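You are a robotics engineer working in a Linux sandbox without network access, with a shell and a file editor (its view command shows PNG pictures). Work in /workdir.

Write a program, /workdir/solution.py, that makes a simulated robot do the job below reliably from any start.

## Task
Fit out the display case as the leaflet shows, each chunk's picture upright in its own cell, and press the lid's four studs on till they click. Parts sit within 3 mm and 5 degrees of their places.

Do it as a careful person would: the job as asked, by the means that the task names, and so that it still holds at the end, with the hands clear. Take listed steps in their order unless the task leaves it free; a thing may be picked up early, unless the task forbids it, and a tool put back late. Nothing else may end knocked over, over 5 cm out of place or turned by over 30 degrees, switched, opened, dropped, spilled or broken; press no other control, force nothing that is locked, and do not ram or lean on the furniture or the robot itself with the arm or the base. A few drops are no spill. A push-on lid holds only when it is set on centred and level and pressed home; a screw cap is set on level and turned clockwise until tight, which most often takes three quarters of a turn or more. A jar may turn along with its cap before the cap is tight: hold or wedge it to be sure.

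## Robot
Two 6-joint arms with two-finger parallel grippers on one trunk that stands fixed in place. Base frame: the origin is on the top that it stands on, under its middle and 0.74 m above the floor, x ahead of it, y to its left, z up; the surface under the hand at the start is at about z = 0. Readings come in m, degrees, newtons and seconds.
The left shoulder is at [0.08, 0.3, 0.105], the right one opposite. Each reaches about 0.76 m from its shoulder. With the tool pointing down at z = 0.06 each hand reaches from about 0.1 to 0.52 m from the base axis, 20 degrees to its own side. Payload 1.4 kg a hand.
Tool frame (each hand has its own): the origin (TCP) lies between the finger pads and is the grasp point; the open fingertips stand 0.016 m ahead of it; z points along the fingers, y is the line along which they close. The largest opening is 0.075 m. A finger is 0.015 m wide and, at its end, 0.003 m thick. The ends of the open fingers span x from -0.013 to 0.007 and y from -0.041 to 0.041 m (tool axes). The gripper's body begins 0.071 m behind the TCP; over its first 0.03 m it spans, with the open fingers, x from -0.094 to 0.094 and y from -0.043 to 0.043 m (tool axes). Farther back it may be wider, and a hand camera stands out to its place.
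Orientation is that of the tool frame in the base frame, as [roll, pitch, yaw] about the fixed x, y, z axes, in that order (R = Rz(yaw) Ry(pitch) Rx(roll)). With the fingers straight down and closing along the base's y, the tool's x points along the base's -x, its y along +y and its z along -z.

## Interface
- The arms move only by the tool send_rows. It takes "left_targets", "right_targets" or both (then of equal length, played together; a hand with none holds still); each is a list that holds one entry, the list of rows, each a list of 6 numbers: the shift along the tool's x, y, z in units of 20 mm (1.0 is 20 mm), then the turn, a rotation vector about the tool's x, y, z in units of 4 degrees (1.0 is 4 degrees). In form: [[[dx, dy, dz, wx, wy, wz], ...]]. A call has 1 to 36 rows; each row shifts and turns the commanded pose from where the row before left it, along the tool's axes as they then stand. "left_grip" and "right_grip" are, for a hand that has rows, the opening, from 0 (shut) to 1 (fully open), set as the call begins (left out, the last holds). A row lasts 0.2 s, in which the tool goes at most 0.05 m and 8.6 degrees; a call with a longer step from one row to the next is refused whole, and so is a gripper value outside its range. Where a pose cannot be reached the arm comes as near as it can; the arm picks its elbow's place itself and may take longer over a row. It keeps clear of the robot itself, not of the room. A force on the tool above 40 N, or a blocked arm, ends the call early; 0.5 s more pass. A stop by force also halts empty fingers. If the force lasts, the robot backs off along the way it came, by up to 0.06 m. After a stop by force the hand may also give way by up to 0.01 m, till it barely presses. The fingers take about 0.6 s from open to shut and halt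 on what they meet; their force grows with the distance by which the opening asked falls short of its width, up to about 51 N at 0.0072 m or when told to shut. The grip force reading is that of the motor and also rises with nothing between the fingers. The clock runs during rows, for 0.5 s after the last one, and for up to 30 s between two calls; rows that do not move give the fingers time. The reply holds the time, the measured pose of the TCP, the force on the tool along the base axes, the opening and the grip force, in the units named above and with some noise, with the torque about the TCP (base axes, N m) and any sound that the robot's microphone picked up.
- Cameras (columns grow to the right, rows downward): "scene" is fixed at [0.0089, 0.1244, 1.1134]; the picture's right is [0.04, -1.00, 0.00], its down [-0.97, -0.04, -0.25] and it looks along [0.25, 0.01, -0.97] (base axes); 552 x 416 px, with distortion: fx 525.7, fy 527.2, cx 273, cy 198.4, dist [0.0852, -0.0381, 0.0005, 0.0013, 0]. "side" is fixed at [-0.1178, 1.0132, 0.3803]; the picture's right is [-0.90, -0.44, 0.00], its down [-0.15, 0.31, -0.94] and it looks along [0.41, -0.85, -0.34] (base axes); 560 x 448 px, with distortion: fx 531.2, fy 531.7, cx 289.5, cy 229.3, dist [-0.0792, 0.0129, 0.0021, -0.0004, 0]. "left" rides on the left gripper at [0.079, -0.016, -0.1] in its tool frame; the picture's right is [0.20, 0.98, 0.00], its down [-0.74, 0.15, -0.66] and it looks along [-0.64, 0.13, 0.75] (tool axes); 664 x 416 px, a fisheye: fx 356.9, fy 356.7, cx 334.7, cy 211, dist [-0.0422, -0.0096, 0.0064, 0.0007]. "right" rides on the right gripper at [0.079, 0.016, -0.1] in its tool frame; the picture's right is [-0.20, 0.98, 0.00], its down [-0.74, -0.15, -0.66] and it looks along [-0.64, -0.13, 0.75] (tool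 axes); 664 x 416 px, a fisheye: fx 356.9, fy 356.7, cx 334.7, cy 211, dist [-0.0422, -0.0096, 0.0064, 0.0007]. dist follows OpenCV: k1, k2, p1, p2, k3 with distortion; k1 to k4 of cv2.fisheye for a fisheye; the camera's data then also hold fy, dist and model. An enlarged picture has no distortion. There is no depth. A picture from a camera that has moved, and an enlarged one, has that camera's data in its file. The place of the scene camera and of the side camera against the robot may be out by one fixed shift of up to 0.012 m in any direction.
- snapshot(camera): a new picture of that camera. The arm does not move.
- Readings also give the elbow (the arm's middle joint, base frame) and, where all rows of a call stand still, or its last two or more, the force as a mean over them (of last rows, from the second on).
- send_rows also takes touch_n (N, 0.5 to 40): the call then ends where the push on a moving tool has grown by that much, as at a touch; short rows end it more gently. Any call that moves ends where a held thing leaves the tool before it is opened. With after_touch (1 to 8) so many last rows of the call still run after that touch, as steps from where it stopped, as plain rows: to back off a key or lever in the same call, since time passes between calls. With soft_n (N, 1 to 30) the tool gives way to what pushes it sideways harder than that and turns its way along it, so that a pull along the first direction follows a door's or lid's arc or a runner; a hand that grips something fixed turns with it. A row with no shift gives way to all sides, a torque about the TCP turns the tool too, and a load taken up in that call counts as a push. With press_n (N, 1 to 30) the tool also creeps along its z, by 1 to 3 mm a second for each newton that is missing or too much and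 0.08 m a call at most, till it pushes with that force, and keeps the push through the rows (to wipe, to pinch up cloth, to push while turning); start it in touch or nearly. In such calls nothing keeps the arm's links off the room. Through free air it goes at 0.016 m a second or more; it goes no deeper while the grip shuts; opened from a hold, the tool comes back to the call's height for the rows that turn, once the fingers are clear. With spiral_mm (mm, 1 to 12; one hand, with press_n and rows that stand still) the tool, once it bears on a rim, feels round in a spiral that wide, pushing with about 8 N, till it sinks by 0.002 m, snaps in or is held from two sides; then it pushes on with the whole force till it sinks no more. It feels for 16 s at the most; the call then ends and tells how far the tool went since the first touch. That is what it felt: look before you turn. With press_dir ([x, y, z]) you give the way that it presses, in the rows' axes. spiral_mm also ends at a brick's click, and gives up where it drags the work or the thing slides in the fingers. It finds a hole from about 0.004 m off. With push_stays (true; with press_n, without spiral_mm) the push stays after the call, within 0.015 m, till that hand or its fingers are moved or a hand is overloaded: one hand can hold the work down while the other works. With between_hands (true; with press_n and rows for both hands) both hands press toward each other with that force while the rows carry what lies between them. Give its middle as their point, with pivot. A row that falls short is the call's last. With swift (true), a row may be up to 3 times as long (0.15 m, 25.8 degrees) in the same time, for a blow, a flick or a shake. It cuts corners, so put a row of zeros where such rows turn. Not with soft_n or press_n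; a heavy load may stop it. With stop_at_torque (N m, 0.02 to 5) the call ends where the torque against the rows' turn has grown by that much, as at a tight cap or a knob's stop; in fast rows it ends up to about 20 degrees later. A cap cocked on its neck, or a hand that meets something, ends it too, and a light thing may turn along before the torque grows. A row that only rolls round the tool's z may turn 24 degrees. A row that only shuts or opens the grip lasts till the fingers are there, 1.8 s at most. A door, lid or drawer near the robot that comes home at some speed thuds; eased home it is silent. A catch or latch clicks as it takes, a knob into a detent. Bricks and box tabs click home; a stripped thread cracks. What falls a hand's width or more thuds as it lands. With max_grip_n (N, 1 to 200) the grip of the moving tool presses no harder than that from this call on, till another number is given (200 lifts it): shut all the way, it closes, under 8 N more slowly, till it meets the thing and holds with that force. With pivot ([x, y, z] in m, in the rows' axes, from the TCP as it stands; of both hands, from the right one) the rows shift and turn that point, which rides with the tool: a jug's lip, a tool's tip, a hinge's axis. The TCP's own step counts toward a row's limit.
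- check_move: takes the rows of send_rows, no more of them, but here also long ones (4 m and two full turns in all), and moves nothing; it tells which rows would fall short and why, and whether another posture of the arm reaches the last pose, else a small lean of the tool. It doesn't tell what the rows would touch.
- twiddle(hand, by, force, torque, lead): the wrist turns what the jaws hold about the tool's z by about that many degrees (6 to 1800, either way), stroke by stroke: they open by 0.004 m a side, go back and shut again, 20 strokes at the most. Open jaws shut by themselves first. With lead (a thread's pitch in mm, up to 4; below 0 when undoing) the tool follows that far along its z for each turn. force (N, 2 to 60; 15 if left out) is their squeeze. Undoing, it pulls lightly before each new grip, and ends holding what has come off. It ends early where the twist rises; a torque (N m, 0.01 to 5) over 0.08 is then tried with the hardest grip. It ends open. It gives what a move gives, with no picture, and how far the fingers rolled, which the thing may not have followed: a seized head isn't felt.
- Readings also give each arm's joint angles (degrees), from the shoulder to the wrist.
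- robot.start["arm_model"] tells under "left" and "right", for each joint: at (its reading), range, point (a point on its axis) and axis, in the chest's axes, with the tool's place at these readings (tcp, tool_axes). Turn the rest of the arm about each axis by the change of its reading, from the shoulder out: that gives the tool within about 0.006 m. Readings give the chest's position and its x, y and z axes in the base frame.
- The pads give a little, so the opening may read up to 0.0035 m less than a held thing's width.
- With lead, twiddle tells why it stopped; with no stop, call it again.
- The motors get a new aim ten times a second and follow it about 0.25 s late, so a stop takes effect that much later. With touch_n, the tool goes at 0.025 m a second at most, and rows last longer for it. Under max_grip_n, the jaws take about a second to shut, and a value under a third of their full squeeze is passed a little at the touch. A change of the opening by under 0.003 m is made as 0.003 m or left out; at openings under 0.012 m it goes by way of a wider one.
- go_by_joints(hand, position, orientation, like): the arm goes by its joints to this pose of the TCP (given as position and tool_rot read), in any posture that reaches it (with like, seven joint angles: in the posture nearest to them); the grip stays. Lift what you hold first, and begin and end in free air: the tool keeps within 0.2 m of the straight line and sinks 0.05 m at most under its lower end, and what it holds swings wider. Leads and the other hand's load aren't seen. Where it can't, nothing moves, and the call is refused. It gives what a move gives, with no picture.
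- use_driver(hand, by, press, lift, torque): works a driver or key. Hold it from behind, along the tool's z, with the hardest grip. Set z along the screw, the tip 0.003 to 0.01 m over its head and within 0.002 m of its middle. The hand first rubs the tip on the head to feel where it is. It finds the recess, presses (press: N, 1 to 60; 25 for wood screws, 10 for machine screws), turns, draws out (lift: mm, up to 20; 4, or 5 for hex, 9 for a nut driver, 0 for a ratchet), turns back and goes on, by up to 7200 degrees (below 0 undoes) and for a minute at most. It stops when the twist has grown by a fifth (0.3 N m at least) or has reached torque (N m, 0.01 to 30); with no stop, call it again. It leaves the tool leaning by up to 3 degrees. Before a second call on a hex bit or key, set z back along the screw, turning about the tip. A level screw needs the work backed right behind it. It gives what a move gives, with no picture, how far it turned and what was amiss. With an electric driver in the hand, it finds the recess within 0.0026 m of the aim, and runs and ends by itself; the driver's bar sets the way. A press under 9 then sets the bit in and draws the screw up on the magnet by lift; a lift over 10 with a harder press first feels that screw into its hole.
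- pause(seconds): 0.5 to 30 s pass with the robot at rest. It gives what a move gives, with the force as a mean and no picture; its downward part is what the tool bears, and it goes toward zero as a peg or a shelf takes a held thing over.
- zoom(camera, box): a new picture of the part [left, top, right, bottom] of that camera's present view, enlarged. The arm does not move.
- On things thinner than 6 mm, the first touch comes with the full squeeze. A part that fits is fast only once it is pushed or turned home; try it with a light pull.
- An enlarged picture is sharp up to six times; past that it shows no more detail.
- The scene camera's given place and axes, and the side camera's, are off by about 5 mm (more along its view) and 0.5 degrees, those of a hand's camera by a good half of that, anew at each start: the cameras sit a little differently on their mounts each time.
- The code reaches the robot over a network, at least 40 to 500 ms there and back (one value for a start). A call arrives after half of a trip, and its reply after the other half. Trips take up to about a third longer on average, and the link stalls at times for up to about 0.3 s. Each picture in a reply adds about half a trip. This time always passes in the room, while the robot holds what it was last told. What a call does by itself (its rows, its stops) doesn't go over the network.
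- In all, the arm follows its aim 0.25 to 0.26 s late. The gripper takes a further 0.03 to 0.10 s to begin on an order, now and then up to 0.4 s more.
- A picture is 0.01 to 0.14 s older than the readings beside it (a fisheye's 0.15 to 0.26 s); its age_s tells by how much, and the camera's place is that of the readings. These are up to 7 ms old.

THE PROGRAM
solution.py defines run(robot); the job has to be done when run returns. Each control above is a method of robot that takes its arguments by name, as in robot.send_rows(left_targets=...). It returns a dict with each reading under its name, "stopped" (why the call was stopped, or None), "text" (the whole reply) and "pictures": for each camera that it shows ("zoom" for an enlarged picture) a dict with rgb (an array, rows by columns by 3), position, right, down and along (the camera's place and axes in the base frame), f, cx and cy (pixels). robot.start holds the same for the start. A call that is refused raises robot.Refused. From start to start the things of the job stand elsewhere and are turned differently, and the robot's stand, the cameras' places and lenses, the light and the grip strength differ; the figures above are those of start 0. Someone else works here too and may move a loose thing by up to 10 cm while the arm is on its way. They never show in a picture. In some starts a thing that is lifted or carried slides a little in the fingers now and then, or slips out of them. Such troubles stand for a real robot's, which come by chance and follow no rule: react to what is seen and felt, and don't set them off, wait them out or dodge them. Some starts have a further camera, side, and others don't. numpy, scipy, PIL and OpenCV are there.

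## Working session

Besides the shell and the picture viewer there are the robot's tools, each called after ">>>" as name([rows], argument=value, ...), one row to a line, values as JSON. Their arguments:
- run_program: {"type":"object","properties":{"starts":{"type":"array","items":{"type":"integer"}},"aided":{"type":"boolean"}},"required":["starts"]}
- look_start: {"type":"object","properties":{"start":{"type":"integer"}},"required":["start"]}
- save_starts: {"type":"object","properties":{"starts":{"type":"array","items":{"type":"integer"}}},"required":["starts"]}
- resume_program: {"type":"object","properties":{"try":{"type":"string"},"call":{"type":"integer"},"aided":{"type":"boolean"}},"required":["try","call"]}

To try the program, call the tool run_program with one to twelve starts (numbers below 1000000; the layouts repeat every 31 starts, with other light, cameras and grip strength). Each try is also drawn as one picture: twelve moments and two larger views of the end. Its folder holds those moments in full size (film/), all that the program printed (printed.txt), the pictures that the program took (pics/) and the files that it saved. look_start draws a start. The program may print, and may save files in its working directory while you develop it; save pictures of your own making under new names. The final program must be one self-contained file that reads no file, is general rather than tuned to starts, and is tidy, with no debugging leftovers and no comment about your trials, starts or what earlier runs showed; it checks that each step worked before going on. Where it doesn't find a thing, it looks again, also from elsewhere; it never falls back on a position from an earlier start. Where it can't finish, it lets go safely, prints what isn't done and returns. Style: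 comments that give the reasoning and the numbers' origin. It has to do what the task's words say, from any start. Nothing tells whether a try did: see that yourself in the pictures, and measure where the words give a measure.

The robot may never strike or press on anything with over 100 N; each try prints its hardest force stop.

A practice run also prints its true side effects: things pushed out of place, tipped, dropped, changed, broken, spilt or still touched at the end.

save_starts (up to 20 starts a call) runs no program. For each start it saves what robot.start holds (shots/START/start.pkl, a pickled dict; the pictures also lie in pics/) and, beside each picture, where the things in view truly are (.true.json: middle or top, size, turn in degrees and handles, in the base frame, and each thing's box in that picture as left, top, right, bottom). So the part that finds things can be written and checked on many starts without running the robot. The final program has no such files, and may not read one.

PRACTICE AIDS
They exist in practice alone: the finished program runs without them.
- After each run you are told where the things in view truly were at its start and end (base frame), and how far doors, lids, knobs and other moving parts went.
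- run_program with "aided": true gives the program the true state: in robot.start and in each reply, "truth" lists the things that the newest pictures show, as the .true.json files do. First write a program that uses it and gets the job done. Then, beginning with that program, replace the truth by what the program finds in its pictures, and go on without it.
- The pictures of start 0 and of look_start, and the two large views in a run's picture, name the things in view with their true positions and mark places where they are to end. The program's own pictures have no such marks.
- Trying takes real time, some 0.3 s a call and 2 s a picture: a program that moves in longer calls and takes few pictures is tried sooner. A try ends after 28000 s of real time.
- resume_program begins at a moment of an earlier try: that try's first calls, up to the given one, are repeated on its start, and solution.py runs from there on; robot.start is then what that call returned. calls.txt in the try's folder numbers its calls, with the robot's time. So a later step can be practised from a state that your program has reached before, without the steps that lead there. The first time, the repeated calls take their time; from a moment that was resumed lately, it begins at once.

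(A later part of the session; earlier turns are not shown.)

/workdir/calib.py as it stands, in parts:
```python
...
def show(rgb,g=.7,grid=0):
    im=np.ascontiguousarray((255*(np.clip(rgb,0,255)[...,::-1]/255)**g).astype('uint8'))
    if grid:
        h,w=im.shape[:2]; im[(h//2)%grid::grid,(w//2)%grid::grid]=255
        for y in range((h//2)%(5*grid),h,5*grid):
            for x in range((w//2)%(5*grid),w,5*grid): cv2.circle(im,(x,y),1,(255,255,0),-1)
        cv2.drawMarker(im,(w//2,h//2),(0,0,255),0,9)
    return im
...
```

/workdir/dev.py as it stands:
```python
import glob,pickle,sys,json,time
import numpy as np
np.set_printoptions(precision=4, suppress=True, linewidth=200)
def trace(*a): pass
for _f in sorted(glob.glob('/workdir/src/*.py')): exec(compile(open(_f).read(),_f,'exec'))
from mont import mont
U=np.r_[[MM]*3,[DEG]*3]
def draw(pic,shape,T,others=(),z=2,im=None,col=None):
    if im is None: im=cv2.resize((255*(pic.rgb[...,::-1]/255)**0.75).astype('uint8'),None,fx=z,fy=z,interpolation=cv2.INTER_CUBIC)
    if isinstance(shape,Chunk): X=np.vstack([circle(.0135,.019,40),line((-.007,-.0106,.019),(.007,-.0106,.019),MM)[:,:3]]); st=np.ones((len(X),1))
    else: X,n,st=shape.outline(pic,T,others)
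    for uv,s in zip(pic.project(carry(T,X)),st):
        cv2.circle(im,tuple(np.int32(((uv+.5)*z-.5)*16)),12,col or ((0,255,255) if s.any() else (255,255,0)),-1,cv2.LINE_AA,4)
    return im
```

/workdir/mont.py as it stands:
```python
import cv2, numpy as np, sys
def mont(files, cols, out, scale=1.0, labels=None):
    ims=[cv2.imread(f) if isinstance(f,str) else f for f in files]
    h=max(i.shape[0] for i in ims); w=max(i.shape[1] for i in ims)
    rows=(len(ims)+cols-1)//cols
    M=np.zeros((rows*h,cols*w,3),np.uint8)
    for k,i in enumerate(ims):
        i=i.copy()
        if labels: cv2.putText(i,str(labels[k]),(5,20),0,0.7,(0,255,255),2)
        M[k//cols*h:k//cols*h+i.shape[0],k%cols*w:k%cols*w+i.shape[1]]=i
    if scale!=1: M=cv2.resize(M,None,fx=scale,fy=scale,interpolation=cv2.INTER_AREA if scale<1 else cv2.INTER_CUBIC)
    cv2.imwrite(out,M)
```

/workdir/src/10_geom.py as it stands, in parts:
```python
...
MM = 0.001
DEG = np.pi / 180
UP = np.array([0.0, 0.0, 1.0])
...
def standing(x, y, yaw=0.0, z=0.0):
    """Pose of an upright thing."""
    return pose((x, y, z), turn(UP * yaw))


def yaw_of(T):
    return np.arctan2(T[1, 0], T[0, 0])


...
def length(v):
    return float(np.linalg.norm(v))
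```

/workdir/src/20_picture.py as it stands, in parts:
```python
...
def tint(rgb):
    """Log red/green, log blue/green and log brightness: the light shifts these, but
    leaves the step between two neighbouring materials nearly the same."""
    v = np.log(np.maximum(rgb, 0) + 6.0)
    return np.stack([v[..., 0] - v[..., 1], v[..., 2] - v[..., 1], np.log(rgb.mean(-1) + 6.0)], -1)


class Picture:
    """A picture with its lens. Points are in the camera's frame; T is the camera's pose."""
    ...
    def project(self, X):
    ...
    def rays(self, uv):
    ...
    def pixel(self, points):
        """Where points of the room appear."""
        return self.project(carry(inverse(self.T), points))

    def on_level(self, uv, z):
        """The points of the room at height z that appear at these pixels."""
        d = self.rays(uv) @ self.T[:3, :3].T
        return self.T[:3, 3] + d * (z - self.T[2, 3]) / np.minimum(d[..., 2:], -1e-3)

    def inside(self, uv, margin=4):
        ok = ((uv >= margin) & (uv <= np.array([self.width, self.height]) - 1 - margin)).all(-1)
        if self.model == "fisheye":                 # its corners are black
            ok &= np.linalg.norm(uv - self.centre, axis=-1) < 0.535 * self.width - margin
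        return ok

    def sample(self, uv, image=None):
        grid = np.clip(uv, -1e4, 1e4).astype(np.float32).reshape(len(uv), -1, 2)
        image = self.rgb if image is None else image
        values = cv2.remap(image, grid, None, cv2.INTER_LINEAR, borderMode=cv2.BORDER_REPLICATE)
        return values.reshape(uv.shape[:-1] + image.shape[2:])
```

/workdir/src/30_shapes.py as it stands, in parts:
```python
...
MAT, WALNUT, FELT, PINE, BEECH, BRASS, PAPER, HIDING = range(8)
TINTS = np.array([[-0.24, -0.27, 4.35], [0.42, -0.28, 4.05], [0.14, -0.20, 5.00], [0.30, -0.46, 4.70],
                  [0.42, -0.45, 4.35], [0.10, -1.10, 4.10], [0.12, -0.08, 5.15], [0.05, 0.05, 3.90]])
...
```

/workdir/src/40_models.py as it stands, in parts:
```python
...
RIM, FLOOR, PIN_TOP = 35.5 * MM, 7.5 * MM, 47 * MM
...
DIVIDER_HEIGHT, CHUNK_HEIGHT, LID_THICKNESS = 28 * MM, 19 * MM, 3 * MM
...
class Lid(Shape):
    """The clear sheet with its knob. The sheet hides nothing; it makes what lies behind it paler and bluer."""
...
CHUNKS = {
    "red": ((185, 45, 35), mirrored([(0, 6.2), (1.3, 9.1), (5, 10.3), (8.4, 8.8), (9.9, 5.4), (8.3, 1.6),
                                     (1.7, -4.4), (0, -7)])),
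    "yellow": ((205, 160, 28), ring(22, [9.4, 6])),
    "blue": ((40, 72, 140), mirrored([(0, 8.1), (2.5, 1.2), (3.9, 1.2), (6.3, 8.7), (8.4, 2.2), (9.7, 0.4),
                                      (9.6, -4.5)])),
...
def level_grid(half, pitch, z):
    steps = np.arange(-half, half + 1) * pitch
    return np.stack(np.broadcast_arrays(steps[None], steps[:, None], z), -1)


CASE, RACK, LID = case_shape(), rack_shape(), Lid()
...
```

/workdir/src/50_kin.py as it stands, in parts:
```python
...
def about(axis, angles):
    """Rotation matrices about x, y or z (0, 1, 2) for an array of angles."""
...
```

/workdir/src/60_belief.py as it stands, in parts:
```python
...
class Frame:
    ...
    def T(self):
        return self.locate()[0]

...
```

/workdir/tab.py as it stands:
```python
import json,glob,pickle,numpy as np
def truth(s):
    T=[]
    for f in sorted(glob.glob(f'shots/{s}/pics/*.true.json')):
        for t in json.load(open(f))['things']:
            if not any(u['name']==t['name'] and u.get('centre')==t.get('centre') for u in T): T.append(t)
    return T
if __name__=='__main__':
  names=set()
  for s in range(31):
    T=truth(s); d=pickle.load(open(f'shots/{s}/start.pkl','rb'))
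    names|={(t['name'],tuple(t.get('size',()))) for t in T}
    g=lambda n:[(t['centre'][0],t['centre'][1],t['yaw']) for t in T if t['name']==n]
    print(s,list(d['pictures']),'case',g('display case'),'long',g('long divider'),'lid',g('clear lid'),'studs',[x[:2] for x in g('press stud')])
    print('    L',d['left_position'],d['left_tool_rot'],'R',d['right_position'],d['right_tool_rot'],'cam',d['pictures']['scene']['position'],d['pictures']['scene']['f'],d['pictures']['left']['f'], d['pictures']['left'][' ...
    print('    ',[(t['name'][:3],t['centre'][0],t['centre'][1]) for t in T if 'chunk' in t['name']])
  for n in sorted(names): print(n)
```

View /workdir/v/a.png

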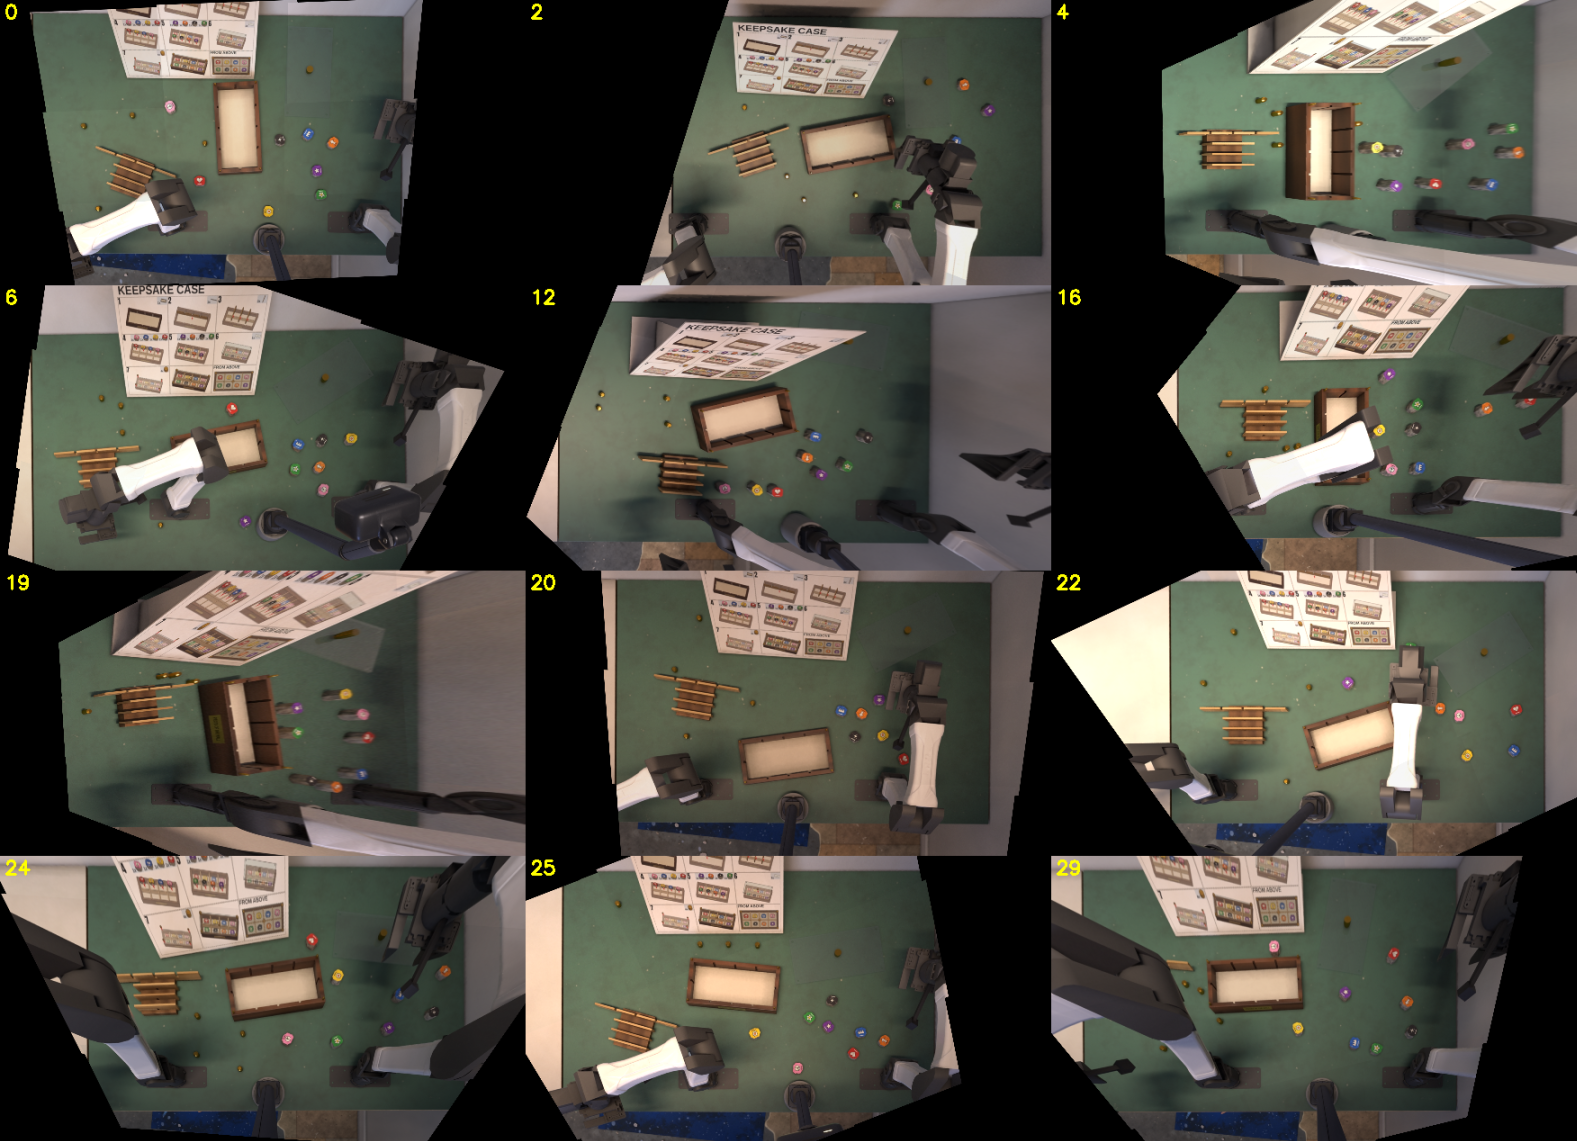

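```bash
cd /workdir && cat > src/45_find.py <<'E'
# ---------------------------------------------------------------- finding things anywhere in a picture

TABLE = np.array([[-0.08, -0.85], [0.8, 0.9]])      # corners of all that the arms could reach


def mosaic(whole, tiles, scale=2.6):
    """One sharp picture from enlarged parts of a camera's view, each exposed like the whole view."""
    result = copy.copy(whole)
    result.model, result.width, result.height = None, int(whole.width * scale), int(whole.height * scale)
    result.focal, result.centre = whole.focal * scale * 0.96, (whole.centre + 0.5) * scale - 0.5
    pixels = np.stack(np.meshgrid(np.arange(result.width), np.arange(result.height)), -1)
    uv = whole.project(result.rays(pixels))
    result.rgb = whole.sample(uv) * whole.inside(uv, 0)[..., None]
    for tile in tiles:
        corners = result.project(tile.rays([[2, 2], [tile.width - 2, tile.height - 2]]))
        (left, top), (right, bottom) = np.maximum(corners, 0).astype(int)
        part = slice(top, bottom), slice(left, right)
        sharp = tile.sample(tile.project(result.rays(pixels[part])))
        result.rgb[part] = sharp * np.median((result.rgb[part] + 1) / (sharp + 1), (0, 1))
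    return result


def from_above(picture, z, pitch, area=TABLE):
    """A grid of points at height z, their tints with the picture's colour cast taken out, and which show."""
    x, y = (np.arange(low, high, pitch) for low, high in area.T)
    points = np.stack(np.broadcast_arrays(x[:, None], y[None], z), -1)
    uv = picture.pixel(points)
    some = tint(picture.rgb[::8, ::8]).reshape(-1, 3)
    greenest = some[np.argsort(np.abs(some[:, :2] - TINTS[MAT, :2] + 0.1).sum(1))[:len(some) // 4]]
    return points, tint(picture.sample(uv)) - np.median(greenest, 0) + TINTS[MAT], picture.inside(uv)


def likeness(tints, to, leeway=(0.16, 0.22, 0.6)):
    return np.exp(-0.5 * (((tints - to) / leeway) ** 2).sum(-1))


def mat_like(tints):
    return np.clip((-0.04 - tints[..., 0]) / 0.1, 0, 1) * (np.abs(tints[..., 1] - TINTS[MAT, 1]) < 0.3)


def wood_like(tints):
    return np.clip((tints[..., 0] - 0.08) / 0.15, 0, 1) * np.clip((-0.1 - tints[..., 1]) / 0.12, 0, 1)


def brass_like(tints):
    return np.clip((-0.48 - tints[..., 1]) / 0.3, 0, 1) * (np.abs(tints[..., 0] - 0.15) < 0.4)


def pale(tints):
    return np.clip((tints[..., 2] - 4.5) / 0.3, 0, 1) * (tints[..., 0] > -0.08)


def within(x, y, half_x, half_y):
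    return (np.abs(x) < half_x) & (np.abs(y) < half_y)


def between(r, inner, outer):
    return (r >= inner) & (r < outer)


# A stencil lists what a thing looks like from above: (a test of the tint, a region in mm, its weight).

def case_stencil(x, y):
    rim = within(x, y, 146, 72) & ~within(x, y, 133, 59)
    return [(wood_like, rim, 0.7), (pale, rim, -0.5), (pale, within(x, y, 125, 50), 0.4),
            (wood_like, within(x, y, 165, 90) & ~within(x, y, 150, 76), -0.2)]


def rack_stencil(x, y):
    tops = within(x, y, 137, 3.5) | (within(x, (y + 16) % 32 - 16, 63, 3.5) & between(y, -112, 0))
    around = within(x, y + 48, 165, 90) & ~within(x, y, 142, 10) & ~within(x, y + 48, 70, 66)
    return [(wood_like, tops, 0.7), (wood_like, within(x, y + 48, 52, 58), 0.3), (mat_like, around, 0.5),
            (np.ones_like, around, -0.5)]


def leaflet_stencil(x, y):
    beside = within(x, np.abs(y) - 230, 10, 14)
    return [(pale, within(x - 8, y, 6, 208), 1.0), (pale, within(x + 12, y, 10, 215), -1.0), (pale, beside, -0.3),
            (mat_like, within(x + 12, y, 10, 215), 0.3), (mat_like, within(x - 45, y, 35, 120), -1.0)]


def brass_stencil(x, y):
    r = np.hypot(x, y)
    return [(brass_like, r < 8, 1.0), (brass_like, between(r, 17, 24), -0.8)]


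def chunk_stencil(paint):
    def painted(tints):
        return likeness(tints, tint(np.array(paint, float)), (0.3, 0.4, 0.6))

    def stencil(x, y):
        r = np.hypot(x, y)
        return [(painted, between(r, 9, 15), 1.0), (painted, between(r, 22, 27), -0.6), (mat_like, r < 5, -0.5)]
    return stencil


def sweep(picture, stencil, z, half, pitch, yaws=(0.0,), area=TABLE):
    """Slide and turn a stencil (reaching half metres each way) over the view from above.
    Gives the poses where it fits at all, the best first."""
    points, tints, shows = from_above(picture, z, pitch, area)
    flat = level_grid(int(half / pitch), pitch / MM, 0).transpose(1, 0, 2)
    layers, best, best_yaw = {}, np.full(shows.shape, -9.0, np.float32), np.zeros(shows.shape)
    for yaw in yaws:
        x, y, _ = np.moveaxis(flat @ about(2, yaw), -1, 0)
        score = 0
        for test, region, weight in stencil(x, y):
            if test not in layers:
                layers[test] = (test(tints) * shows).astype(np.float32)
            score = score + cv2.filter2D(layers[test], -1, region * weight / region.sum(), borderType=cv2.BORDER_CONSTANT)
        best_yaw[score > best] = yaw
        best = np.maximum(best, score)
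    apart_by = np.ones((2 * int(min(half / 2, 0.03) / pitch) + 1,) * 2, np.uint8)
    peaks = (best == cv2.dilate(best, apart_by)) & (best > 0.2)
    return [standing(*points[peaks][k, :2], best_yaw[peaks][k]) for k in np.argsort(-best[peaks])[:80]]


def lid_yaw(picture, knob):
    """The turn about the knob at which the sheet's outline shows the most haze, and how much that is."""
    points, tints, shows = from_above(picture, LID_THICKNESS, 1.5 * MM, knob[:2] + np.array([[-0.19], [0.19]]))
    plain = shows & (likeness(tints, TINTS[MAT] + Lid.HAZE, (0.14, 0.3, 0.7)) > 0.4)
    haze = np.where(plain, tints @ [0.7, 1.0, 0.3], np.nan)
    yaws = np.arange(180) * DEG
    outward = np.cross(LID.edges[:, 3:], UP)

    def along_outline(beyond):
        at = (LID.edges[:, :3] + beyond * outward) @ about(2, -yaws) + knob - points[0, 0]
        return haze[tuple(np.moveaxis(np.rint(at[..., :2] / (1.5 * MM)).astype(int), -1, 0))]

    steps = np.mean([along_outline(-d * MM) - along_outline(d * MM) for d in (4, 6, 8)], 0)
    score = np.nansum(np.clip(steps, -0.06, 0.06), 1) / (np.isfinite(steps).sum(1) + 60) / 0.06
    return yaws[score.argmax()], score.max()


def mat_bounds(picture):
    """How far the mat is seen to reach: [[least x, least y], [most x, most y]]."""
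    points, tints, shows = from_above(picture, 0, 4 * MM)
    mat = cv2.morphologyEx(np.uint8((mat_like(tints) > 0.5) & shows & (tints[..., 2] > 3)), cv2.MORPH_OPEN, np.ones((9, 9)))
    seen = points[mat > 0][:, :2]
    return np.array([np.percentile(seen, 0.3, 0), np.percentile(seen, 99.7, 0)])


E
sed -i 's/(mat_like, around, 0.5),$/(wood_like, around, -0.7)]/; /(np.ones_like, around, -0.5)\]/d' src/45_find.py
cat > f1.py <<'E'
from dev import *
from tab import truth
def load(s):
    m=Picture.__new__(Picture); m.__dict__=pickle.load(open(f'v/mos{s}.pkl','rb')); return m
def err(T,t,mod=360): return '%.0f/%.0f'%(length(T[:2,3]-t['centre'][:2])/MM,(yaw_of(T)/DEG-t['yaw']+mod/2)%mod-mod/2)
if __name__=='__main__':
 for s in (0,2,4,6,12,16,19,20,22,24,25,29):
    m=load(s); T=truth(s); g=lambda n:[t for t in T if t['name'].startswith(n)]; t0=time.time()
    c=sweep(m,case_stencil,RIM,.19,.005,np.arange(0,180,4)*DEG); r=sweep(m,rack_stencil,.0325,.22,.004,np.arange(0,360,5)*DEG); l=sweep(m,leaflet_stencil,0,.25,.005,np.arange(-30,31,2)*DEG)
    b=sweep(m,brass_stencil,.009,.024,.002); rank=lambda L,t,tol=.03:([k for k,x in enumerate(L) if length(x[:2,3]-t['centre'][:2])<tol]+[None])[0]
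    ch=[rank(sweep(m,chunk_stencil(CHUNKS[n][0]),.019,.027,.003),g(n)[0],.04) for n in CHUNKS if g(n)]
    k=rank(b,g('clear')[0],.06); y=None
    if k is not None:
        kn=m.on_level(m.pixel(b[k][:3,3]+UP*.009),.0135); y,sc=lid_yaw(m,kn*[1,1,0]); y=err(standing(*kn[:2],y),g('clear')[0],180)+' %.2f'%sc
    print(s,'case',err(c[0],g('disp')[0],180),'rack',[err(x,g('long')[0]) for x in r[:2]],'leaf',l[0][:2,3].round(2),round(yaw_of(l[0])/DEG),'brass',len(b),[rank(b,t) for t in g('press')],k,'lid',y,ch,mat_bounds(m).ravel().round(2),'%.0fs'%(time.time()-t0))
E
python f1.py
```

```text
0 case 7/0 rack ['7/0', '65/85'] leaf [0.54 0.27] 0 brass 42 [10, 8] 0 lid 5/-1 0.83 [0, 0, 0, 0, 0, 0, 0, 0] [-0.04 -0.43  0.75  0.77] 4s
2 case 25/-1 rack ['23/2', '88/-178'] leaf [ 0.75 -0.47] 0 brass 39 [16, 13] 0 lid 18/0 0.79 [None, None, 0, 0, 0, 0, 0, 0] [-0.08 -0.82  0.76  0.39] 3s
4 case 16/0 rack ['16/0', '92/-180'] leaf [0.56 0.02] 0 brass 18 [0, 2] 3 lid 34/6 0.24 [None, None, None, None, None, 1, None, 0] [-0.04 -0.7   0.76  0.53] 4s
6 case 6/-1 rack ['15/1', '110/-179'] leaf [0.43 0.27] 0 brass 48 [5, 4] 0 lid 7/1 0.83 [0, 0, 0, 0, 0, 0, 0, 0] [-0.08 -0.44  0.65  0.79] 5s
12 case 7/0 rack ['9/-5', '91/175'] leaf [ 0.75 -0.14] 0 brass 24 [4, 2] 3 lid 17/0 0.61 [0, 0, 0, 0, 0, 0, 0, 0] [-0.08 -0.8   0.78  0.78] 4s
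16 case 19/3 rack ['13/1', '61/91'] leaf [ 0.56 -0.08] 0 brass 24 [2, 0] 6 lid 50/-3 0.46 [None, 0, 0, 0, None, 2, None, None] [-0.04 -0.8   0.78  0.47] 5s
19 case 4/-1 rack ['36/-1', '109/-176'] leaf [0.5  0.31] -4 brass 26 [4, 1] 2 lid 24/6 0.34 [0, 0, 0, 0, 0, 1, 0, 0] [-0.05 -0.49  0.7   0.69] 5s
20 case 15/-2 rack ['15/-1', '64/89'] leaf [0.52 0.06] -4 brass 28 [7, 8, 10] 0 lid 16/-1 0.82 [0, 0, None, None, 0, 0, 0] [-0.04 -0.64  0.76  0.59] 4s
22 case 14/1 rack ['11/0', '93/175'] leaf [ 0.54 -0.03] 0 brass 54 [11, 8] 0 lid 15/-0 0.82 [0, 0, 0, 0, 0, 24, 0, 0] [-0.04 -0.74  0.76  0.5 ] 4s
24 case 8/1 rack ['6/-2', '63/-87'] leaf [0.5  0.15] 10 brass 32 [3, 0] 4 lid 17/0 0.76 [0, 0, 0, 0, 0, 3, 0, 0] [-0.04 -0.64  0.76  0.6 ] 4s
25 case 10/-1 rack ['11/1', '83/-89'] leaf [0.54 0.26] 0 brass 59 [12, 10] 0 lid 13/0 0.81 [0, 0, 0, 0, 0, 0, 0, 0] [-0.05 -0.45  0.75  0.77] 4s
29 case 2/-1 rack ['233/10', '215/105'] leaf [0.54 0.27] 2 brass 23 [1, 3] 4 lid 11/0 0.79 [0, 0, 0, 0, 0, 1, 0, 0] [-0.05 -0.45  0.76  0.79] 5s
```

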